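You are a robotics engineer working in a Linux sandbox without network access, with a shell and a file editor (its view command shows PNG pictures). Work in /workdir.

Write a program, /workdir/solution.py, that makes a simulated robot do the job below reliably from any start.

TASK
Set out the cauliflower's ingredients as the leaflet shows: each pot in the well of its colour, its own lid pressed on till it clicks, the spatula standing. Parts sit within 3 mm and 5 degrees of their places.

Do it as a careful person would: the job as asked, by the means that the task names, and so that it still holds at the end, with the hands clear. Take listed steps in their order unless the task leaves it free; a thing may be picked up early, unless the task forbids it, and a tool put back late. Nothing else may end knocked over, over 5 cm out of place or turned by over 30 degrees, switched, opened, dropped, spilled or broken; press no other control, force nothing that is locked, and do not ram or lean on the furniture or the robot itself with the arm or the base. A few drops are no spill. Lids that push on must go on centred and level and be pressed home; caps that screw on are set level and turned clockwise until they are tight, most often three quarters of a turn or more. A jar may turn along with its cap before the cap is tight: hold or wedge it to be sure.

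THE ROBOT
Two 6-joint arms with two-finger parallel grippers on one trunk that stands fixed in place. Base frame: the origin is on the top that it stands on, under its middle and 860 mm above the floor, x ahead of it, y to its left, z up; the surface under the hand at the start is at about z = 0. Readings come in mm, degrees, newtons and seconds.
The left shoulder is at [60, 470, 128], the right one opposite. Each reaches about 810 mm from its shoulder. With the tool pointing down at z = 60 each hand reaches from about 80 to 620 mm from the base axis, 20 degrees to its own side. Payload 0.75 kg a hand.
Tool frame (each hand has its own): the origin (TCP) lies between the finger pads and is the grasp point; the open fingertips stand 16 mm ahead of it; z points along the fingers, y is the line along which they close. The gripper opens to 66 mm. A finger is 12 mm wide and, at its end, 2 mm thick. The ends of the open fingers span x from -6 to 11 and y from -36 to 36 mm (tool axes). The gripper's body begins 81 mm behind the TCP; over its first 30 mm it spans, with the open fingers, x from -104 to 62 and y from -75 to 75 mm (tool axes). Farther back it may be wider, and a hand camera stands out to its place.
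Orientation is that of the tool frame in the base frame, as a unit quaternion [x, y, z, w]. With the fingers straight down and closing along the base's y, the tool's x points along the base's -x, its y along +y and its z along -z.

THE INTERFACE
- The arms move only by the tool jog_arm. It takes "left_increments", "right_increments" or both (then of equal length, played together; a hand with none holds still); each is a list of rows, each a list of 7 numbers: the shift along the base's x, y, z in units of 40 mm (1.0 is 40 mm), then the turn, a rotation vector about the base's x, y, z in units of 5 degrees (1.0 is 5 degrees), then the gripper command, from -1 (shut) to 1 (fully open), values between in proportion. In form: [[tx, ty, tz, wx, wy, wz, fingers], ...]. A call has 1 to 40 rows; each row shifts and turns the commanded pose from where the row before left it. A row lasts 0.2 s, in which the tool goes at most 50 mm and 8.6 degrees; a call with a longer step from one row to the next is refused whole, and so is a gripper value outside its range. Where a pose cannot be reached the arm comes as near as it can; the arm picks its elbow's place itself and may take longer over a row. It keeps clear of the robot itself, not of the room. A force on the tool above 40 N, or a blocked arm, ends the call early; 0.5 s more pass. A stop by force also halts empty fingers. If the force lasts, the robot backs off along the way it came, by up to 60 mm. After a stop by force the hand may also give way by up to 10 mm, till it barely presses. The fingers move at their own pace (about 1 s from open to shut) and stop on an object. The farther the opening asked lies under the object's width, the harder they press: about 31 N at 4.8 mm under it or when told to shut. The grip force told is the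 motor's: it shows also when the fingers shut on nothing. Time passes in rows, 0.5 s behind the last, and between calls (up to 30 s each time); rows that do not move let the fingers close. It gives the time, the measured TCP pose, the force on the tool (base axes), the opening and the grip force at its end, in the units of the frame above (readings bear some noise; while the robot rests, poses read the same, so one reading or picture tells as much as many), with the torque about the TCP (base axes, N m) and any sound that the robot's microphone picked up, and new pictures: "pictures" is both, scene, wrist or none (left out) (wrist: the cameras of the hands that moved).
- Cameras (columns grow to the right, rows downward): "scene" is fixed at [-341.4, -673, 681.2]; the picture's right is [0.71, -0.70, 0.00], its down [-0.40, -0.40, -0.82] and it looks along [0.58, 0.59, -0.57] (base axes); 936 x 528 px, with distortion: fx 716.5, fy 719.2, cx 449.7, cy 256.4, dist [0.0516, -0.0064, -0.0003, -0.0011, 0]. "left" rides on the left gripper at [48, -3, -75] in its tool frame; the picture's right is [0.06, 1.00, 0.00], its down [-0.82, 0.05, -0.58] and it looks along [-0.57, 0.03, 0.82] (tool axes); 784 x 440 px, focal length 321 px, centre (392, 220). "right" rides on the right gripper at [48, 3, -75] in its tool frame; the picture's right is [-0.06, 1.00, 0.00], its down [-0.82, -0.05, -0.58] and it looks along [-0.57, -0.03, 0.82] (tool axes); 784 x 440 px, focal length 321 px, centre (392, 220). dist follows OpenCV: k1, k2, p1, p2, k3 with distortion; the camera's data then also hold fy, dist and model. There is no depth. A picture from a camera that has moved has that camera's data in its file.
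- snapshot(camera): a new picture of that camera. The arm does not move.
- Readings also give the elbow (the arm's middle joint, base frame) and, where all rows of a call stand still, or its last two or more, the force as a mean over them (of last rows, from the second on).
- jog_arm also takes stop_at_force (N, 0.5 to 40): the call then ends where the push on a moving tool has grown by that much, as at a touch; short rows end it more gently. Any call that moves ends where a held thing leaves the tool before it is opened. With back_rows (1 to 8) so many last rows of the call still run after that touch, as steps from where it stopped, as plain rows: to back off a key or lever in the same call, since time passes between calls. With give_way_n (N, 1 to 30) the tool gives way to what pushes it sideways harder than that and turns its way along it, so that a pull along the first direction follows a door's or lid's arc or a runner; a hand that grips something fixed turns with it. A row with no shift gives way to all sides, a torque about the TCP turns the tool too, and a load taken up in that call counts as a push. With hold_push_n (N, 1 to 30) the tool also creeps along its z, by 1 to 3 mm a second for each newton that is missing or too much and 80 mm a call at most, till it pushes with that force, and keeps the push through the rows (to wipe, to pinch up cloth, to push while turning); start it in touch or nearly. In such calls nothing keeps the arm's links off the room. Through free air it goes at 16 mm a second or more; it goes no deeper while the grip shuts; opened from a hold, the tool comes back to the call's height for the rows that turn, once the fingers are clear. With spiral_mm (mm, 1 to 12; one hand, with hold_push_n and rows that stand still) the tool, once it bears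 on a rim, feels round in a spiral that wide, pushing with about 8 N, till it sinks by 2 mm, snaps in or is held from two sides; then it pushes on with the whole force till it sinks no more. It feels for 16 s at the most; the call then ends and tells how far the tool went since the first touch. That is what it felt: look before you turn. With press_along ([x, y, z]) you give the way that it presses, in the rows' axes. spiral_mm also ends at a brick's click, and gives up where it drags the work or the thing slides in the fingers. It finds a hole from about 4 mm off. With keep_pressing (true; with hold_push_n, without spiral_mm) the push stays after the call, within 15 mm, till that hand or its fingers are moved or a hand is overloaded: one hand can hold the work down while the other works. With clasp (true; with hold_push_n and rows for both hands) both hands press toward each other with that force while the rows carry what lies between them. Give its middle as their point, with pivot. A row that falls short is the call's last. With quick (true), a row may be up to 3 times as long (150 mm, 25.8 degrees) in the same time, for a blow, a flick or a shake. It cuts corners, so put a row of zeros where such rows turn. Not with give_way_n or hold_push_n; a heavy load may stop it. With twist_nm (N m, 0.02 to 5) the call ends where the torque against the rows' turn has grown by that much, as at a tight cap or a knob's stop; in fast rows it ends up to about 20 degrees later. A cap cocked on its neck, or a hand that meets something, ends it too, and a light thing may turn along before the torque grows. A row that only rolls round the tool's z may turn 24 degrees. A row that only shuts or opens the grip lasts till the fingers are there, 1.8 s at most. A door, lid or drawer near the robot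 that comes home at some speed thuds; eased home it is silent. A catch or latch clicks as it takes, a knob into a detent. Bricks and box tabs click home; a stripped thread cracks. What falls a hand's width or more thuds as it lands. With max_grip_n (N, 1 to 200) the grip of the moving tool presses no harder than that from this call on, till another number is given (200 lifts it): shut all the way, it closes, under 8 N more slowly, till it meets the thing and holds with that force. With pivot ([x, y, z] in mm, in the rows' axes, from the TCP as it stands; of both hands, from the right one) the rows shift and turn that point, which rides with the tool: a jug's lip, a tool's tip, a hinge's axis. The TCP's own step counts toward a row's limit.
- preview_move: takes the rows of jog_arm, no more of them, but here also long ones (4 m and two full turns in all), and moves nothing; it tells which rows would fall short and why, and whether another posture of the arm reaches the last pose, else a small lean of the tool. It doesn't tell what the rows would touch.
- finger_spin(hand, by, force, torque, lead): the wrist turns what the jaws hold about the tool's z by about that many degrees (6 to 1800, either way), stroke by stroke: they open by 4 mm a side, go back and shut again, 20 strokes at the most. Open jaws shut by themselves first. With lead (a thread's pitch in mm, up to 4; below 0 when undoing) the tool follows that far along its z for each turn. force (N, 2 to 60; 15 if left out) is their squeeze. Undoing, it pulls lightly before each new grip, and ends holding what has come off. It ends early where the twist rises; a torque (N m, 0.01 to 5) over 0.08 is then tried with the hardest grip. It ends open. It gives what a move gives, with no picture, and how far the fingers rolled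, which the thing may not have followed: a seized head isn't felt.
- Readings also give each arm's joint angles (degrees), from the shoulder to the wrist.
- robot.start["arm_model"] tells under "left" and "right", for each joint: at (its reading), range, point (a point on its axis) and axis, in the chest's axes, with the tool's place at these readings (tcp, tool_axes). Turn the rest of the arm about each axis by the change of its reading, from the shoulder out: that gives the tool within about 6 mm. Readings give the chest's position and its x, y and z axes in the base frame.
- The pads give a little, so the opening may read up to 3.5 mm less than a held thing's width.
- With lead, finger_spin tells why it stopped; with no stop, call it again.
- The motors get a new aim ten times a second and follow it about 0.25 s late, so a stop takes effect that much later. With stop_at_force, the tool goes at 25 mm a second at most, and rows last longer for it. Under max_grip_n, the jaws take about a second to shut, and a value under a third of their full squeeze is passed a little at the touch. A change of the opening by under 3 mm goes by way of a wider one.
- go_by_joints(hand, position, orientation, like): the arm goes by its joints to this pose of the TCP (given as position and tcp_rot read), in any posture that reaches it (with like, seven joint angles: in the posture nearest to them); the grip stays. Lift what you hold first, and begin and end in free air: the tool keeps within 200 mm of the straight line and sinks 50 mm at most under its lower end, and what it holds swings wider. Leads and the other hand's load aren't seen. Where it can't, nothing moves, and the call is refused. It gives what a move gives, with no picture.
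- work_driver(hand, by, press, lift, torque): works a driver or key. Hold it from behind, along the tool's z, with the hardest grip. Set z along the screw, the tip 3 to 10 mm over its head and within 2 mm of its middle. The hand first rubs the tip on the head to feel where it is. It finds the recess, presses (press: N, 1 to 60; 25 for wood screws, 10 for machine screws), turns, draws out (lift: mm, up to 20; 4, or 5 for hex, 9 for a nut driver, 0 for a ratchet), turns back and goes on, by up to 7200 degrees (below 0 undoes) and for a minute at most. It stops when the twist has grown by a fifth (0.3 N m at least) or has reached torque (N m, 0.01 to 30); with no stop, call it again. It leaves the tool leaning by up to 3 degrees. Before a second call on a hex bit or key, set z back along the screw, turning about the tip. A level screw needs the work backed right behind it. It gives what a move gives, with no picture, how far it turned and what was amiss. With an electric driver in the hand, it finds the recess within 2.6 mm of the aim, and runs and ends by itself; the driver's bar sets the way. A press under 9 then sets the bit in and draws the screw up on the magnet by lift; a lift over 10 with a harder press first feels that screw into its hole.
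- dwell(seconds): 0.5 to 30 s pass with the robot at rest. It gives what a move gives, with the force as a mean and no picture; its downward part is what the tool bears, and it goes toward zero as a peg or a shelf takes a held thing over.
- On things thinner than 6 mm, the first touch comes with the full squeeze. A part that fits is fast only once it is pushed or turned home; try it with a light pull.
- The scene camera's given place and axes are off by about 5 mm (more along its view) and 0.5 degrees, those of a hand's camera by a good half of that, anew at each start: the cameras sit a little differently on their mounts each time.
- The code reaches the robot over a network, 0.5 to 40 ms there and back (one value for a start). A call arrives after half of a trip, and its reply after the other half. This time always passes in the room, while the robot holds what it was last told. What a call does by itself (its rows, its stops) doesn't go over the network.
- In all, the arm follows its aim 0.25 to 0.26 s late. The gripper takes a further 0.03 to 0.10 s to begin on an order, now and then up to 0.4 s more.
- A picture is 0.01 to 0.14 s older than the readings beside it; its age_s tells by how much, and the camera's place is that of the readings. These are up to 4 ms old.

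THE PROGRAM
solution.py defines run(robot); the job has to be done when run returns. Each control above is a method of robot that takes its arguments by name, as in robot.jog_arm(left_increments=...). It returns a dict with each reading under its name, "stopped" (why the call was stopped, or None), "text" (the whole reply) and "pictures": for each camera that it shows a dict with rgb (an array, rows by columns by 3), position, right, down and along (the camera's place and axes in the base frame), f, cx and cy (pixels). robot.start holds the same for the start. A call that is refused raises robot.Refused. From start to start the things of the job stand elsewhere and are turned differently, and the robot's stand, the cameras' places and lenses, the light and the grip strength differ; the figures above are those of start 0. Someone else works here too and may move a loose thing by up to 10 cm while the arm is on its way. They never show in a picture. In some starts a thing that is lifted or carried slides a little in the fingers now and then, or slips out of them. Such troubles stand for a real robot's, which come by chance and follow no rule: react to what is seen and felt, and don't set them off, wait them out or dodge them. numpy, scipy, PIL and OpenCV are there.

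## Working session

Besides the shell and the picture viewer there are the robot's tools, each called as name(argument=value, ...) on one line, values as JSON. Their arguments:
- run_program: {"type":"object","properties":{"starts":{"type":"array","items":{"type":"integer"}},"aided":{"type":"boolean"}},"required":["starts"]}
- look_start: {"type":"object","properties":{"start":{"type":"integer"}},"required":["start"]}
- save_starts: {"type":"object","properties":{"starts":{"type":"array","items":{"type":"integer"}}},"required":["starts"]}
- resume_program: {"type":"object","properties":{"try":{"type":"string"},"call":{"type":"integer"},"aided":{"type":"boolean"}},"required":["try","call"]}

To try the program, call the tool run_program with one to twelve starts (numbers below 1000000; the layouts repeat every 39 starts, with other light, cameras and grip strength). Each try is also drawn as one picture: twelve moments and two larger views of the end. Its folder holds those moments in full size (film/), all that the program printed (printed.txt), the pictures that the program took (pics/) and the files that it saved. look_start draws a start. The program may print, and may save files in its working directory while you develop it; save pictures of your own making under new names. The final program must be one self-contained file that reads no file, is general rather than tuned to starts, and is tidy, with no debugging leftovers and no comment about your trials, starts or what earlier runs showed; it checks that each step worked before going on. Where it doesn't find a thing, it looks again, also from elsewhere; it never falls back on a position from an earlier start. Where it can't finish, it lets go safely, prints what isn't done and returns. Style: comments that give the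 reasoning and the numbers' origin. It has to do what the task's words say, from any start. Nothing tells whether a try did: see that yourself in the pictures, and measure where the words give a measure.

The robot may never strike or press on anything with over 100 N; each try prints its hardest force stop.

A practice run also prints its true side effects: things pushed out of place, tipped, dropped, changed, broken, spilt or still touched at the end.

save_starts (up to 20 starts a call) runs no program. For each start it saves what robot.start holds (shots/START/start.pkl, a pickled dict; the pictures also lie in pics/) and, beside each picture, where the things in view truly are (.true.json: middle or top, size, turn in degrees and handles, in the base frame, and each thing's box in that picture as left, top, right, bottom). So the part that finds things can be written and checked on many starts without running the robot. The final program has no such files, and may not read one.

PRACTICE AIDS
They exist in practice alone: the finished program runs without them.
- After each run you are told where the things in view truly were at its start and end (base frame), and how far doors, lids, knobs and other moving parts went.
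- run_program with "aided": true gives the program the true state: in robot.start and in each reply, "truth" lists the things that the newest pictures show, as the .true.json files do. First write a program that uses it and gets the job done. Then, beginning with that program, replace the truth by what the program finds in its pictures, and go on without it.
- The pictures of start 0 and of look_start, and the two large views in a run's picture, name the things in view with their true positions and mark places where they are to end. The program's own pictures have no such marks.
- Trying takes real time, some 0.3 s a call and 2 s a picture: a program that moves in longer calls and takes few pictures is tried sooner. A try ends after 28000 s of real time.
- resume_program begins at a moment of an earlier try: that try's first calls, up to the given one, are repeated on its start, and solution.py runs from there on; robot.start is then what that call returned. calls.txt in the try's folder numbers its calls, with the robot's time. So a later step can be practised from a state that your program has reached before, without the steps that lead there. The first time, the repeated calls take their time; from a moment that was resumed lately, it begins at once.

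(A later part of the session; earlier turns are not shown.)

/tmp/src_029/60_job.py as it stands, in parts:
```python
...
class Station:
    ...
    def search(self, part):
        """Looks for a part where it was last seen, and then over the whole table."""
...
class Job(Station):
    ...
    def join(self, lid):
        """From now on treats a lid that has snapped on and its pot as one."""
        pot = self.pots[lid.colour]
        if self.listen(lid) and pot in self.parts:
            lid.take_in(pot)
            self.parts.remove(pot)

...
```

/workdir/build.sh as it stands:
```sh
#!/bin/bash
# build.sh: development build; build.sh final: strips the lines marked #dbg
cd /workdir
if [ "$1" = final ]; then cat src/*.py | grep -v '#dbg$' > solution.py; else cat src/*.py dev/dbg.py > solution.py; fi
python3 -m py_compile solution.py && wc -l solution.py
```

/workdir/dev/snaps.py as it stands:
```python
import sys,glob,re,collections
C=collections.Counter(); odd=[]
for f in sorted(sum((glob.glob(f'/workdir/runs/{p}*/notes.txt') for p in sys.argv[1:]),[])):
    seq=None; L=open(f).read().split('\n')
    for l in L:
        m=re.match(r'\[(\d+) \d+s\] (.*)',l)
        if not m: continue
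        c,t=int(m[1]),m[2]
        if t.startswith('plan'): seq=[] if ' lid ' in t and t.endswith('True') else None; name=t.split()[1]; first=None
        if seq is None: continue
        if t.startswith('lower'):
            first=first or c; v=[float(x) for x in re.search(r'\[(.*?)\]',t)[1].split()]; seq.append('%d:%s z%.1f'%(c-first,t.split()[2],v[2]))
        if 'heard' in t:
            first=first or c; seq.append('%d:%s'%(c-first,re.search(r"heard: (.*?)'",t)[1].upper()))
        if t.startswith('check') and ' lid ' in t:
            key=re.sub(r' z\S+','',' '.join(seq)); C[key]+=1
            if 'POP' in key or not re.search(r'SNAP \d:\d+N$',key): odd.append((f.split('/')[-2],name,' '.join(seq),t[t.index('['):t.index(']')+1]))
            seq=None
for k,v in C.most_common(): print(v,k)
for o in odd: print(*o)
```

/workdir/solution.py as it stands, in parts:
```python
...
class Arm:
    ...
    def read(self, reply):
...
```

run_program(starts=[106,107,108,109,110,111,112], aided=true)

```text
start 106: the program ran to its end; ended at 1024 s after 416 calls; force stops 0; side effects: none; picture: runs/029_start106/film.png
truly, at the start (base frame, mm): orange parmesan pot middle [287.0, 326.0, 32.0], turned 75.0 degrees; yellow butter pot middle [150.0, 273.0, 20.0], turned 33.0 degrees; teal oil pot middle [502.0, 300.0, 20.0], turned -97.0 degrees; purple garlic pot middle [392.0, 410.0, 32.0], turned 148.0 degrees; blue salt pot middle [314.0, 431.0, 32.0], turned -1.0 degrees; red pepper pot middle [489.0, 259.0, 17.0], turned -83.0 degrees; green herbs pot middle [224.0, 452.0, 32.0], turned 168.0 degrees; pink mini spatula middle [405.0, -320.0, 75.0], turned -90.0 degrees; orange parmesan lid middle [184.0, -156.0, 18.0], turned 4.0 degrees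; yellow butter lid middle [241.0, -359.0, 20.0], turned 62.0 degrees; teal oil lid middle [211.0, -236.0, 20.0], turned 147.0 degrees; purple garlic lid middle [460.0, -219.0, 14.0], turned -92.0 degrees; blue salt lid middle [311.0, -223.0, 20.0], turned 26.0 degrees; red pepper lid middle [353.0, -156.0, 20.0], turned -15.0 degrees; green herbs lid middle [475.0, -351.0, 8.0], turned 109.0 degrees; walnut prep block middle [320.0, 50.0, 30.0], turned -90.0 degrees
truly, at the end (base frame, mm): orange parmesan pot middle [368.0, 162.0, 52.0], turned 73.0 degrees; yellow butter pot middle [369.0, 82.0, 52.0], turned 66.0 degrees; teal oil pot middle [368.0, 5.0, 52.0], turned -88.0 degrees; purple garlic pot middle [368.0, -67.0, 52.0], turned -34.0 degrees; blue salt pot middle [281.0, 125.0, 52.0], turned -62.0 degrees; red pepper pot middle [280.0, 46.0, 52.0], turned 15.0 degrees; green herbs pot middle [280.0, -24.0, 52.0], turned 100.0 degrees; pink mini spatula middle [275.0, -83.0, 95.0], turned -91.0 degrees; orange parmesan lid middle [368.0, 162.0, 74.0], turned 49.0 degrees; yellow butter lid middle [369.0, 82.0, 74.0], turned 112.0 degrees; teal oil lid middle [368.0, 5.0, 74.0], turned 148.0 degrees; purple garlic lid middle [368.0, -67.0, 74.0], turned -51.0 degrees; blue salt lid middle [281.0, 125.0, 74.0], turned 85.0 degrees; red pepper lid middle [280.0, 46.0, 74.0], turned 33.0 degrees; green herbs lid middle [280.0, -24.0, 74.0], turned 139.0 degrees; teaspoon middle [275.0, -480.0, 7.0], turned -86.0 degrees
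truly, parts that move: hot plate dial turns from 0 (shut) to -240 (open) degrees: -0 at the start, -0 to -0 on the way, -0 at the end; dial turns from 0 (shut) to 355 (open) degrees: 0 at the start, 0 to 0 on the way, 0 at the end
Trouble: test drop of purple pot
Trouble: test drop of yellow pot
Trouble: test drop of orange pot
Trouble: the green pot is no longer where it was
Trouble: the fingers did not get down round the orange lid
Trouble: test drop of red lid
Trouble: no clear way for the arm
Trouble: test drop of blue lid
All parts are in their places.

start 107: the program ran to its end; ended at 983 s after 408 calls; force stops 0; side effects: none; picture: runs/029_start107/film.png
truly, at the start (base frame, mm): orange parmesan pot middle [464.0, 181.0, 28.0], turned -173.0 degrees; yellow butter pot middle [464.0, 411.0, 27.0], turned -99.0 degrees; teal oil pot middle [258.0, 409.0, 32.0], turned 60.0 degrees; purple garlic pot middle [327.0, 316.0, 32.0], turned -177.0 degrees; blue salt pot middle [256.0, 309.0, 32.0], turned 3.0 degrees; red pepper pot middle [404.0, 295.0, 32.0], turned 151.0 degrees; green herbs pot middle [467.0, 350.0, 20.0], turned -81.0 degrees; pink mini spatula middle [405.0, -320.0, 75.0], turned -90.0 degrees; orange parmesan lid middle [401.0, -165.0, 20.0], turned -1.0 degrees; yellow butter lid middle [331.0, -170.0, 20.0], turned 83.0 degrees; teal oil lid middle [477.0, -320.0, 8.0], turned -126.0 degrees; purple garlic lid middle [175.0, -240.0, 11.0], turned -70.0 degrees; blue salt lid middle [465.0, -240.0, 14.0], turned 65.0 degrees; red pepper lid middle [460.0, 101.0, 14.0], turned 63.0 degrees; green herbs lid middle [193.0, -66.0, 20.0], turned 174.0 degrees; walnut prep block middle [320.0, 50.0, 30.0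], turned -90.0 degrees
truly, at the end (base frame, mm): orange parmesan pot middle [368.0, 163.0, 52.0], turned 151.0 degrees; yellow butter pot middle [369.0, 83.0, 52.0], turned -169.0 degrees; teal oil pot middle [368.0, 6.0, 52.0], turned 21.0 degrees; purple garlic pot middle [369.0, -66.0, 52.0], turned 153.0 degrees; blue salt pot middle [280.0, 126.0, 52.0], turned 82.0 degrees; red pepper pot middle [281.0, 47.0, 52.0], turned 122.0 degrees; green herbs pot middle [280.0, -25.0, 52.0], turned -120.0 degrees; pink mini spatula middle [275.0, -82.0, 95.0], turned -90.0 degrees; orange parmesan lid middle [368.0, 163.0, 74.0], turned 50.0 degrees; yellow butter lid middle [369.0, 83.0, 74.0], turned 72.0 degrees; teal oil lid middle [369.0, 6.0, 75.0], turned 26.0 degrees; purple garlic lid middle [369.0, -66.0, 74.0], turned -35.0 degrees; blue salt lid middle [280.0, 126.0, 74.0], turned 128.0 degrees; red pepper lid middle [281.0, 47.0, 74.0], turned -32.0 degrees; green herbs lid middle [280.0, -25.0, 74.0], turned -146.0 degrees; teaspoon middle [275.0, -480.0, 7.0], turned -86.0 degrees
truly, parts that move: hot plate dial turns from 0 (shut) to -240 (open) degrees: -0 at the start, -0 to -0 on the way, -0 at the end; dial turns from 0 (shut) to 355 (open) degrees: 0 at the start, 0 to 0 on the way, 0 at the end
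Trouble: test drop of teal pot
Trouble: test drop of yellow pot
Trouble: test drop of blue pot
Trouble: test drop of teal lid
Trouble: test drop of red lid
All parts are in their places.

start 108: the program ran to its end; ended at 799 s after 372 calls; force stops 0; side effects: none; picture: runs/029_start108/film.png
truly, at the start (base frame, mm): orange parmesan pot middle [138.0, 240.0, 20.0], turned -71.0 degrees; yellow butter pot middle [411.0, 429.0, 32.0], turned 20.0 degrees; teal oil pot middle [225.0, 440.0, 32.0], turned 28.0 degrees; purple garlic pot middle [328.0, 245.0, 32.0], turned -118.0 degrees; blue salt pot middle [205.0, 321.0, 32.0], turned 148.0 degrees; red pepper pot middle [477.0, 281.0, 20.0], turned -155.0 degrees; green herbs pot middle [390.0, 340.0, 32.0], turned 31.0 degrees; pink mini spatula middle [405.0, -320.0, 75.0], turned -90.0 degrees; orange parmesan lid middle [162.0, -291.0, 8.0], turned -21.0 degrees; yellow butter lid middle [291.0, -353.0, 20.0], turned -165.0 degrees; teal oil lid middle [473.0, -288.0, 8.0], turned -33.0 degrees; purple garlic lid middle [255.0, -281.0, 20.0], turned -132.0 degrees; blue salt lid middle [469.0, -174.0, 11.0], turned -169.0 degrees; red pepper lid middle [267.0, -217.0, 20.0], turned 92.0 degrees; green herbs lid middle [365.0, -217.0, 20.0], turned -96.0 degrees; walnut prep block middle [320.0, 50.0, 30.0], turned -90.0 degrees
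truly, at the end (base frame, mm): orange parmesan pot middle [369.0, 162.0, 52.0], turned -46.0 degrees; yellow butter pot middle [369.0, 82.0, 52.0], turned -48.0 degrees; teal oil pot middle [368.0, 6.0, 52.0], turned -22.0 degrees; purple garlic pot middle [368.0, -65.0, 52.0], turned -139.0 degrees; blue salt pot middle [281.0, 124.0, 52.0], turned 131.0 degrees; red pepper pot middle [280.0, 46.0, 52.0], turned -169.0 degrees; green herbs pot middle [281.0, -26.0, 52.0], turned 50.0 degrees; pink mini spatula middle [275.0, -82.0, 95.0], turned -89.0 degrees; orange parmesan lid middle [369.0, 162.0, 74.0], turned 85.0 degrees; yellow butter lid middle [369.0, 82.0, 74.0], turned -94.0 degrees; teal oil lid middle [368.0, 6.0, 74.0], turned 37.0 degrees; purple garlic lid middle [368.0, -65.0, 74.0], turned -123.0 degrees; blue salt lid middle [281.0, 124.0, 74.0], turned -104.0 degrees; red pepper lid middle [280.0, 46.0, 74.0], turned 101.0 degrees; green herbs lid middle [280.0, -25.0, 74.0], turned -85.0 degrees; small mixing bowl middle [425.0, -485.0, 39.0], turned -90.0 degrees
truly, parts that move: hot plate dial turns from 0 (shut) to -240 (open) degrees: -0 at the start, -0 to -0 on the way, -0 at the end
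Trouble: the yellow pot is no longer where it was
Trouble: test drop of green pot
Trouble: test drop of red pot
Trouble: test drop of blue pot
Trouble: test drop of purple lid
Trouble: test drop of orange lid
All parts are in their places.

start 109: the program ran to its end; ended at 862 s after 401 calls; force stops 0; side effects: none; picture: runs/029_start109/film.png
truly, at the start (base frame, mm): orange parmesan pot middle [207.0, 351.0, 32.0], turned -161.0 degrees; yellow butter pot middle [472.0, 67.0, 20.0], turned 62.0 degrees; teal oil pot middle [160.0, 148.0, 20.0], turned 167.0 degrees; purple garlic pot middle [338.0, 241.0, 32.0], turned -54.0 degrees; blue salt pot middle [160.0, 241.0, 20.0], turned -108.0 degrees; red pepper pot middle [443.0, 247.0, 32.0], turned 119.0 degrees; green herbs pot middle [445.0, 328.0, 32.0], turned -171.0 degrees; pink mini spatula middle [405.0, -420.0, 75.0], turned -90.0 degrees; orange parmesan lid middle [279.0, -418.0, 20.0], turned 5.0 degrees; yellow butter lid middle [469.0, -410.0, 11.0], turned -174.0 degrees; purple garlic lid middle [210.0, -413.0, 20.0], turned 105.0 degrees; blue salt lid middle [159.0, -246.0, 8.0], turned -90.0 degrees; red pepper lid middle [339.0, -334.0, 20.0], turned 88.0 degrees; green herbs lid middle [470.0, -150.0, 8.0], turned -166.0 degrees; walnut prep block middle [320.0, -50.0, 30.0], turned -90.0 degrees; ingredient board middle [320.0, -50.0, 17.0], turned -90.0 degrees
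truly, at the end (base frame, mm): orange parmesan pot middle [367.0, 63.0, 52.0], turned -167.0 degrees; yellow butter pot middle [368.0, -19.0, 52.0], turned -21.0 degrees; teal oil pot middle [369.0, -94.0, 52.0], turned 131.0 degrees; purple garlic pot middle [368.0, -167.0, 52.0], turned -97.0 degrees; blue salt pot middle [281.0, 25.0, 52.0], turned -159.0 degrees; red pepper pot middle [281.0, -54.0, 52.0], turned 89.0 degrees; green herbs pot middle [281.0, -124.0, 52.0], turned 56.0 degrees; pink mini spatula middle [275.0, -183.0, 95.0], turned -90.0 degrees; orange parmesan lid middle [367.0, 63.0, 74.0], turned 83.0 degrees; yellow butter lid middle [368.0, -19.0, 74.0], turned -115.0 degrees; teal oil lid middle [369.0, -94.0, 74.0], turned 12.0 degrees; purple garlic lid middle [368.0, -167.0, 74.0], turned 130.0 degrees; blue salt lid middle [281.0, 25.0, 74.0], turned -61.0 degrees; red pepper lid middle [281.0, -54.0, 74.0], turned 117.0 degrees; green herbs lid middle [281.0, -124.0, 74.0], turned -150.0 degrees; steel pot middle [435.0, 585.0, 139.0], turned -90.0 degrees
truly, parts that move: hot plate dial turns from 0 (shut) to -240 (open) degrees: -0 at the start, -0 to -0 on the way, -0 at the end; dial turns from 0 (shut) to 355 (open) degrees: 0 at the start, 0 to 0 on the way, 0 at the end
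Trouble: test drop of yellow pot
Trouble: test drop of green pot
Trouble: test drop of blue pot
Trouble: test drop of orange lid
Trouble: test drop of green lid
All parts are in their places.

start 110: the program ran to its end; ended at 1006 s after 442 calls; force stops 0; side effects: none; picture: runs/029_start110/film.png
truly, at the start (base frame, mm): orange parmesan pot middle [320.0, 344.0, 32.0], turned -90.0 degrees; yellow butter pot middle [205.0, 446.0, 32.0], turned -67.0 degrees; teal oil pot middle [281.0, 421.0, 32.0], turned 28.0 degrees; purple garlic pot middle [237.0, 295.0, 32.0], turned -52.0 degrees; blue salt pot middle [473.0, 347.0, 20.0], turned -176.0 degrees; red pepper pot middle [482.0, 220.0, 20.0], turned -2.0 degrees; green herbs pot middle [153.0, 237.0, 20.0], turned -111.0 degrees; pink mini spatula middle [405.0, -320.0, 75.0], turned -90.0 degrees; orange parmesan lid middle [163.0, -136.0, 11.0], turned -109.0 degrees; yellow butter lid middle [469.0, -218.0, 11.0], turned 94.0 degrees; teal oil lid middle [310.0, -171.0, 20.0], turned -97.0 degrees; purple garlic lid middle [459.0, -43.0, 14.0], turned 65.0 degrees; blue salt lid middle [338.0, -351.0, 20.0], turned -177.0 degrees; red pepper lid middle [462.0, -304.0, 13.0], turned -142.0 degrees; green herbs lid middle [170.0, -222.0, 8.0], turned -105.0 degrees; walnut prep block middle [320.0, 50.0, 30.0], turned -90.0 degrees
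truly, at the end (base frame, mm): orange parmesan pot middle [369.0, 162.0, 52.0], turned -106.0 degrees; yellow butter pot middle [369.0, 82.0, 52.0], turned -64.0 degrees; teal oil pot middle [369.0, 6.0, 52.0], turned -53.0 degrees; purple garlic pot middle [369.0, -66.0, 52.0], turned -72.0 degrees; blue salt pot middle [280.0, 125.0, 52.0], turned -149.0 degrees; red pepper pot middle [281.0, 47.0, 52.0], turned -31.0 degrees; green herbs pot middle [280.0, -24.0, 52.0], turned -101.0 degrees; pink mini spatula middle [275.0, -83.0, 95.0], turned -92.0 degrees; orange parmesan lid middle [369.0, 162.0, 74.0], turned -116.0 degrees; yellow butter lid middle [369.0, 82.0, 74.0], turned 161.0 degrees; teal oil lid middle [369.0, 6.0, 74.0], turned -107.0 degrees; purple garlic lid middle [369.0, -66.0, 74.0], turned 121.0 degrees; blue salt lid middle [280.0, 125.0, 74.0], turned -70.0 degrees; red pepper lid middle [281.0, 47.0, 74.0], turned -85.0 degrees; green herbs lid middle [280.0, -24.0, 74.0], turned -63.0 degrees; teaspoon middle [275.0, -480.0, 7.0], turned -86.0 degrees
truly, parts that move: hot plate dial turns from 0 (shut) to -240 (open) degrees: -0 at the start, -0 to -0 on the way, -0 at the end; dial turns from 0 (shut) to 355 (open) degrees: 0 at the start, 0 to 0 on the way, 0 at the end
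Trouble: test drop of teal pot
Trouble: test drop of yellow pot
Trouble: test drop of blue pot
Trouble: the blue pot cannot be made out
Trouble: test drop of teal lid
Trouble: test drop of blue lid
All parts are in their places.

start 111: the program ran to its end; ended at 1401 s after 530 calls; force stops 0; side effects: mini spatula is still touched; picture: runs/029_start111/film.png
truly, at the start (base frame, mm): orange parmesan pot middle [135.0, 273.0, 20.0], turned 110.0 degrees; yellow butter pot middle [485.0, 323.0, 20.0], turned -93.0 degrees; teal oil pot middle [352.0, 398.0, 32.0], turned -38.0 degrees; purple garlic pot middle [196.0, 91.0, 32.0], turned 18.0 degrees; blue salt pot middle [201.0, 405.0, 32.0], turned -2.0 degrees; red pepper pot middle [422.0, 431.0, 32.0], turned 86.0 degrees; green herbs pot middle [471.0, 178.0, 20.0], turned 23.0 degrees; pink mini spatula middle [405.0, -320.0, 75.0], turned -90.0 degrees; orange parmesan lid middle [139.0, -236.0, 8.0], turned 127.0 degrees; yellow butter lid middle [339.0, -250.0, 20.0], turned 15.0 degrees; teal oil lid middle [150.0, -79.0, 8.0], turned 107.0 degrees; purple garlic lid middle [265.0, -180.0, 20.0], turned -114.0 degrees; blue salt lid middle [202.0, -318.0, 20.0], turned 145.0 degrees; red pepper lid middle [459.0, -56.0, 14.0], turned -63.0 degrees; green herbs lid middle [430.0, -211.0, 20.0], turned -130.0 degrees; walnut prep block middle [320.0, 50.0, 30.0], turned -90.0 degrees
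truly, at the end (base frame, mm): orange parmesan pot middle [369.0, 163.0, 52.0], turned 133.0 degrees; yellow butter pot middle [367.0, 82.0, 52.0], turned -138.0 degrees; teal oil pot middle [369.0, 6.0, 52.0], turned -89.0 degrees; purple garlic pot middle [368.0, -67.0, 52.0], turned -42.0 degrees; blue salt pot middle [280.0, 126.0, 52.0], turned -43.0 degrees; red pepper pot middle [280.0, 47.0, 52.0], turned 87.0 degrees; green herbs pot middle [280.0, -25.0, 52.0], turned 2.0 degrees; pink mini spatula middle [276.0, -81.0, 130.0], turned -90.0 degrees; orange parmesan lid middle [368.0, 163.0, 74.0], turned -177.0 degrees; yellow butter lid middle [367.0, 82.0, 74.0], turned 66.0 degrees; teal oil lid middle [369.0, 6.0, 74.0], turned 93.0 degrees; purple garlic lid middle [368.0, -67.0, 74.0], turned -119.0 degrees; blue salt lid middle [280.0, 126.0, 74.0], turned 151.0 degrees; red pepper lid middle [280.0, 47.0, 74.0], turned 9.0 degrees; green herbs lid middle [280.0, -25.0, 74.0], turned -99.0 degrees; walnut prep block middle [320.0, 50.0, 30.0], turned -90.0 degrees
truly, parts that move: hot plate dial turns from 0 (shut) to -240 (open) degrees: -0 at the start, -0 to -0 on the way, -0 at the end; dial turns from 0 (shut) to 355 (open) degrees: 0 at the start, 0 to 0 on the way, 0 at the end
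Trouble: test drop of purple pot
Trouble: test drop of yellow pot
Trouble: the left arm fell short: stopped in row 8 (left hand): the held thing left the tool; the commanded pose is now the measured one
Trouble: the yellow pot is no longer where it was
Trouble: the yellow pot is no longer where it was
Trouble: the yellow pot is no longer where it was
Trouble: test drop of orange pot
Trouble: the orange pot cannot be made out
Trouble: test drop of teal lid
Trouble: test drop of green lid
Trouble: the fingers did not get down round the red lid
.py", line 704, in send
    self.read(self.call("jog_arm", **options))
              ~~~~~~~~~^^^^^^^^^^^^^^^^^^^^^^
  File "solution.py", line 577, in call
    reply = getattr(self.robot, control)(**arguments)
  File "solution.py", line 2324, in f
    if _STATE["t"] > 1400: raise RuntimeError("dev time cap")
                           ^^^^^^^^^^^^^^^^^^^^^^^^^^^^^^^^^^
RuntimeError: dev time cap

start 112: the program ran to its end; ended at 961 s after 425 calls; force stops 0; side effects: none; picture: runs/029_start112/film.png
truly, at the start (base frame, mm): orange parmesan pot middle [264.0, 387.0, 32.0], turned 68.0 degrees; yellow butter pot middle [430.0, 314.0, 20.0], turned -24.0 degrees; teal oil pot middle [339.0, 255.0, 32.0], turned -71.0 degrees; purple garlic pot middle [444.0, 109.0, 17.0], turned -90.0 degrees; blue salt pot middle [381.0, 409.0, 32.0], turned -134.0 degrees; red pepper pot middle [165.0, 314.0, 32.0], turned 125.0 degrees; green herbs pot middle [168.0, 240.0, 32.0], turned 100.0 degrees; pink mini spatula middle [355.0, -370.0, 75.0], turned -90.0 degrees; orange parmesan lid middle [97.0, -211.0, 8.0], turned 48.0 degrees; yellow butter lid middle [448.0, -387.0, 8.0], turned -88.0 degrees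; teal oil lid middle [236.0, -330.0, 20.0], turned 155.0 degrees; purple garlic lid middle [387.0, -316.0, 20.0], turned -31.0 degrees; blue salt lid middle [176.0, -197.0, 20.0], turned -4.0 degrees; red pepper lid middle [120.0, -342.0, 8.0], turned -74.0 degrees; green herbs lid middle [144.0, -66.0, 20.0], turned -93.0 degrees; walnut prep block middle [270.0, 0.0, 30.0], turned -90.0 degrees
truly, at the end (base frame, mm): orange parmesan pot middle [318.0, 113.0, 52.0], turned 71.0 degrees; yellow butter pot middle [318.0, 32.0, 52.0], turned -64.0 degrees; teal oil pot middle [319.0, -44.0, 52.0], turned -91.0 degrees; purple garlic pot middle [318.0, -117.0, 52.0], turned 47.0 degrees; blue salt pot middle [230.0, 76.0, 52.0], turned 133.0 degrees; red pepper pot middle [230.0, -5.0, 52.0], turned 110.0 degrees; green herbs pot middle [231.0, -75.0, 52.0], turned 66.0 degrees; pink mini spatula middle [225.0, -133.0, 95.0], turned -90.0 degrees; orange parmesan lid middle [318.0, 113.0, 74.0], turned -22.0 degrees; yellow butter lid middle [318.0, 32.0, 74.0], turned -48.0 degrees; teal oil lid middle [319.0, -44.0, 74.0], turned 175.0 degrees; purple garlic lid middle [318.0, -117.0, 74.0], turned 20.0 degrees; blue salt lid middle [230.0, 76.0, 74.0], turned 41.0 degrees; red pepper lid middle [230.0, -5.0, 74.0], turned -84.0 degrees; green herbs lid middle [231.0, -75.0, 74.0], turned 1.0 degrees; steel pot middle [385.0, 635.0, 139.0], turned -90.0 degrees
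truly, parts that move: dial turns from 0 (shut) to 355 (open) degrees: 0 at the start, 0 to 0 on the way, 0 at the end; hot plate dial turns from 0 (shut) to -240 (open) degrees: -0 at the start, -0 to -0 on the way, -0 at the end
Trouble: test drop of orange pot
Trouble: test drop of green pot
Trouble: test drop of blue pot
Trouble: test drop of green lid
Trouble: test drop of blue lid
All parts are in their places.
```

```bash
cd /workdir && ./build.sh final && python3 dev/snaps.py 029 2>&1 | cut -c1-200 | head -12; for r in 110 111; do echo == $r; grep -v route runs/029_start$r/notes.txt | grep -v "0 None$" | awk -v r=$r '/DROPPED (blue|yellow|orange) pot/{c=0} {c++} c<26 && /(DROPPED|locate|plan|hover|TROUBLE|search|check)/' | grep -E "$([ $r = 110 ] && echo 'blue pot' || echo '(yellow|orange) pot')" | cut -c1-150 | head -44; done; grep -B3 -A3 "no clear way" runs/029_start106/notes.txt | cut -c1-170
```

```text
2279 solution.py
30 0:SNAP 0:2N
5 0:2N 1:6N 2:SNAP 2:10N
4 0:2N 1:6N 2:10N
3 0:2N 1:SNAP 1:6N
2 0:2N 1:6N 2:10N 4:SNAP
1 
1 0:2N 1:SNAP 1:6N 2:POP 3:SNAP
1 0:2N 1:6N 2:SNAP 2:10N 3:POP 4:SNAP
1 0:2N 1:6N 2:SNAP 2:10N 3:POP
1 0:SNAP 0:2N 1:POP 2:SNAP
029_start106 blue  [ 0.89 -0.68 -0.25]
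029_start107 teal 0:2N z0.4 1:6N z0.5 2:10N z0.5 4:SNAP [ 0.54 -0.36 1.36]
== 110
[204 379s] DROPPED blue pot [ 0. 7.1 44.86]
[204 379s] TROUBLE test drop of blue pot
[210 389s] search blue pot 0.45 [-40.27 71.8 61.18] [-0.02 -0.56 0.83]
[211 392s] search blue pot 0.45 [-40.27 71.8 61.18] [-0.02 -0.56 0.83]
[212 398s] search blue pot 0.68 [ 17.18 -403.53 36.4 ] [-0.04 0.96 -0.28]
[214 407s] locate blue pot 0 1 None 0.29
[215 411s] locate blue pot 0 1 None 0.30
[219 427s] search blue pot 0.68 [-42.3 64.3 65.56] [ 0.12 -0.56 0.82]
[221 437s] locate blue pot 0.48 1 [-39.06 73.84 67.08] [-0.03 -0.61 0.79] 0.61
[222 442s] locate blue pot 0.58 1 [-40.71 71.72 61.79] [-0.03 -0.57 0.82] 0.67
[223 447s] locate blue pot 0.44 1 [-40.11 75.02 68.52] [-0. -0.6 0.8] 0.78
[224 450s] locate blue pot 0 1 None 0.81
[224 450s] TROUBLE the blue pot cannot be made out
[229 459s] search blue pot 0.43 [-40.95 72.54 63.02] [-0.02 -0.57 0.82]
[230 463s] search blue pot 0.43 [-40.95 72.54 63.02] [-0.02 -0.57 0.82]
[231 470s] search blue pot 0.68 [ 16.7 -401.78 37.72] [-0.05 0.95 -0.29]
[233 478s] locate blue pot 0 1 None 0.28
[234 482s] locate blue pot 0 1 None 0.30
[238 498s] search blue pot 0.71 [-40.46 74.64 63.73] [-0.01 -0.78 0.62]
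[240 508s] locate blue pot 0.67 2 [-39.8 70.99 59.71] [-0.03 -0.55 0.83] 0.63
[240 508s] plan blue pot left 0.00 [-40.53 58.58 73.07] [ 0.03 0.55 -0.83] [-37.4 73.5 70. ] [-0. 0. -1.] True
[241 511s] hover blue pot 0.55 [ 0. -0.09 -0.09] [-0.03 -0.55 0.83]
== 111
[95 250s] DROPPED yellow pot [ 2.36 -4.09 42.02]
[95 250s] TROUBLE test drop of yellow pot
[100 256s] search yellow pot 0.72 [ 33.77 114.19 101.72] [-0.4 0.06 0.92]
[101 260s] locate yellow pot 0.51 1 [42.01 42.15 71.12] [-0.27 0.64 0.72] 0.03
[102 264s] locate yellow pot 0.54 1 [44.23 34.58 61.01] [-0.3 0.43 0.85] 0.57
[103 270s] locate yellow pot 0.07 2 [45.94 34.09 55.41] [-0.26 0.42 0.87] 0.48
[106 285s] search yellow pot 0.45 [41.37 35.45 60.3 ] [-0.12 0.44 0.89]
[108 298s] search yellow pot 0.43 [47.57 37.97 55.89] [-0.32 0.25 0.91]
[109 303s] search yellow pot 0.51 [41.63 45.12 73.53] [-0.18 0.66 0.73]
[110 308s] search yellow pot 0.48 [43.86 45.48 71.77] [0.06 0.76 0.65]
[111 312s] search yellow pot 0.48 [43.86 45.48 71.77] [0.06 0.76 0.65]
[112 316s] search yellow pot 0.48 [43.86 45.48 71.77] [0.06 0.76 0.65]
[114 322s] search yellow pot 0.43 [43.37 29.76 65.08] [-0.25 0.42 0.87]
[115 326s] search yellow pot 0.54 [44.74 34.93 59.34] [-0.29 0.42 0.86]
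[117 337s] locate yellow pot 0.54 3 [44.62 35. 59.24] [-0.28 0.42 0.86] 0.65
[117 337s] plan yellow pot left 0.00 [40.98 40.39 76.28] [ 0.28 -0.42 -0.86] [48.78 29.1 70. ] [-0. 0. -1.] True
[118 341s] hover yellow pot 0.57 [-0.07 0.01 0.04] [-0.29 0.41 0.87]
[126 354s] search yellow pot 0.56 [ 32.68 119.8 98.79] [-0.46 0.04 0.88]
[127 357s] locate yellow pot 0.48 1 [45.16 35.91 64.38] [-0.46 0.69 0.57] 0.00
[128 361s] locate yellow pot 0.42 1 [46.1 30.91 53.78] [0.04 0.04 1. ] 0.55
[206 639s] DROPPED orange pot [ 0.98 5.58 36.51]
[206 639s] TROUBLE test drop of orange pot
[211 646s] search orange pot 0.45 [ 47.73 108.81 59.14] [ 0.03 -0.32 0.95]
[212 649s] search orange pot 0.50 [ 47.87 108.61 58.83] [ 0.04 -0.31 0.95]
[213 656s] search orange pot 0.49 [ 47.9 108.54 58.62] [ 0.04 -0.3 0.95]
[214 662s] search orange pot 0.51 [ 47.92 108.46 58.36] [ 0.05 -0.3 0.95]
[215 668s] search orange pot 0.51 [ 47.84 108.02 57.65] [ 0.05 -0.28 0.96]
[216 674s] search orange pot 0.53 [ 48. 108.59 58.14] [ 0.05 -0.3 0.95]
[217 679s] locate orange pot 0.52 4 [ 47.98 108.55 58.21] [ 0.04 -0.31 0.95] 0.58
[218 684s] locate orange pot 0.20 4 [ 44.48 110.12 61.48] [ 0.13 -0.4 0.91] 0.39
[219 688s] search orange pot 0.47 [ 47.68 108.83 59.42] [ 0.04 -0.35 0.93]
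[220 692s] search orange pot 0.50 [ 47.81 108.74 59.24] [ 0.05 -0.34 0.94]
[221 699s] search orange pot 0.46 [ 47.77 108.66 59. ] [ 0.05 -0.32 0.95]
[222 705s] search orange pot 0.46 [ 49.37 112.15 60.13] [-0.03 -0.37 0.93]
[223 710s] search orange pot 0.48 [ 49.12 110.12 57.4 ] [-0.01 -0.35 0.94]
[224 716s] search orange pot 0.50 [ 48.91 109.66 57.65] [-0.01 -0.34 0.94]
[225 720s] search orange pot 0.51 [ 48.21 108.35 57.78] [ 0.03 -0.3 0.95]
[226 725s] search orange pot 0.46 [ 48.16 111.73 62.4 ] [ 0.01 -0.32 0.95]
[227 729s] search orange pot 0.41 [ 26.05 131.1 67.99] [-0. 0. 1.]
[229 736s] search orange pot 0.58 [47.82 99.42 71.91] [-0.24 -0.8 0.55]
[231 746s] locate orange pot 0.50 1 [ 49.66 105.62 70.87] [-0.1 0.16 0.98] 0.22
[232 751s] locate orange pot 0.48 1 [ 46.24 110.59 63.28] [-0.04 -0.41 0.91] 0.33
[233 756s] locate orange pot 0.44 1 [ 47.9 112.83 62.97] [ 0.08 -0.05 1. ] 0.36
[234 759s] locate orange pot 0 1 None 0.56
[340 840s] settle [-0.28 1.09 -0.43]
[341 841s] lower 0 2N [-0.66 -0.4 -1.16] [-0.14 0.16] [-1. 3.6 9.8]
[344 845s] route inf None
[344 845s] TROUBLE no clear way for the arm
[348 850s] route 0.25 26
[349 856s] route 0.00 19
[350 860s] locate red lid 0.75 1 [-175.24 0.05 7.95] [-0. -0. 1.] 0.41
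```

```bash
cd /workdir && python3 - <<'E'
import re,glob
for f in sorted(glob.glob('runs/029_start*/notes.txt')):
    cur=None; S={}
    for l in open(f):
        m=re.search(r'\] (?:locate|search|plan) (\w+ \w+)',l)
        if m: cur=m[1]
        if 'heard' in l: S.setdefault(cur,[]).extend(re.findall('snap|pop|click|thud',l))
    print(f[5:17],{k[:3]+k[-4:]:''.join(s[0] for s in v) for k,v in S.items()})
E
grep -E "^\[(33[0-9]|34[0-9]|35[0-2]) " runs/029_start106/notes.txt | cut -c1-170
```

```text
029_start106 {'pur lid': 's', 'tea lid': 's', 'yel lid': 's', 'ora lid': 's', 'gre lid': 's', 'red lid': 's', 'blu lid': 's'}
029_start107 {'pur lid': 's', 'tea lid': 's', 'yel lid': 's', 'ora lid': 's', 'gre lid': 'sps', 'red lid': 's', 'blu lid': 's'}
029_start108 {'pur lid': 's', 'tea lid': 's', 'yel lid': 's', 'ora lid': 's', 'gre lid': 'sps', 'red lid': 's', 'blu lid': 's'}
029_start109 {'pur lid': 's', 'tea lid': 's', 'yel lid': 's', 'ora lid': 's', 'gre lid': 's', 'red lid': 's', 'blu lid': 's'}
029_start110 {'pur lid': 's', 'tea lid': 's', 'yel lid': 's', 'ora lid': 's', 'gre lid': 'sps', 'red lid': 's', 'blu lid': 's'}
029_start111 {'pur lid': 's', 'tea lid': 's', 'yel lid': 'sps', 'ora lid': 's', 'gre lid': 's', 'red lid': 's', 'blu lid': 's'}
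029_start112 {'pur lid': 's', 'tea lid': 's', 'yel lid': 's', 'ora lid': 's', 'gre lid': 's', 'red lid': 's', 'blu lid': 's'}
[330 808s] hover red lid 0.74 [-0.53 -0.46 -0.18] [ 0.54 -0.83 0.15]
[331 810s] settle [ 1.42 -3.09 0.65]
[332 812s] settle [ 0.04 -1.84 -0.29]
[333 814s] settle [-0.69 -0.2 -0.18]
[334 815s] at grasp [-0.85 -0.33 -0.78] [ 0.26 -0. 0.15]
[335 816s] gripped 33.10 30.60 [-0.74 -0.76 -0.19]
[335 816s] route 0.36 86
[338 836s] hold 0.88 [5.25 0.29 6.72] moved [-0.36 0.26 -0.07] 0.18 33.10
[339 838s] settle [-1.04 2.45 -2.65]
[340 840s] settle [-0.28 1.09 -0.43]
[341 841s] lower 0 2N [-0.66 -0.4 -1.16] [-0.14 0.16] [-1. 3.6 9.8]
[344 845s] route inf None
[344 845s] TROUBLE no clear way for the arm
[348 850s] route 0.25 26
[349 856s] route 0.00 19
[350 860s] locate red lid 0.75 1 [-175.24 0.05 7.95] [-0. -0. 1.] 0.41
[350 860s] route 0.00 8
[351 863s] check red pot 1 0.76 1.10 2.03 [-0.24 0.69 1.2 ] [ 2.02 -0.18]
[351 863s] plan red lid left 0.00 [-174.64 -3.39 22.45] [ 0. 0. -1.] [-38.25 -7.03 88.5 ] [-0. 0. -1.] True
[351 863s] route 0.00 10
[352 867s] hover red lid 0.80 [-0.11 -0.15 -0.15] [-0. 0. 1.]
```

```bash
cd /workdir && ./build.sh final && cp solution.py dev/final_030.py && rm -rf /tmp/src_030 && cp -r src /tmp/src_030 && md5sum solution.py && echo "long lines: $(awk 'length>105' solution.py | wc -l)"; grep -n -i -E "dbg|note\(|keep_view|keep_move|truth|open\(|pickle|_STATE|drop[0-9]|run [0-9]|start [0-9]" solution.py; python3 - <<'E'
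import ast,re,builtins
src=open('solution.py').read(); t=ast.parse(src)
defs=[n.name for n in ast.walk(t) if isinstance(n,(ast.FunctionDef,ast.ClassDef))]
tops=[x.id for n in t.body if isinstance(n,ast.Assign) for g in n.targets for x in ast.walk(g) if isinstance(x,ast.Name)]
print('unused:',[d for d in set(defs+tops) if not d.startswith('__') and len(re.findall(r'\b'+d+r'\b',src))<2])
stored={n.id for n in ast.walk(t) if isinstance(n,ast.Name) and isinstance(n.ctx,ast.Store)}|set(defs)|{a.arg for a in ast.walk(t) if isinstance(a,ast.arg)}|{(a.asname or a.name) for a in ast.walk(t) if isinstance(a,ast.alias)}|{h.name for h in ast.walk(t) if isinstance(h,ast.ExceptHandler)}|set(dir(builtins))
print('undefined:',{n.id for n in ast.walk(t) if isinstance(n,ast.Name)}-stored)
E
```

```text
2279 solution.py
3a7118d92562e1a32997c1920cd73391  solution.py
long lines: 0
unused: []
undefined: set()
```

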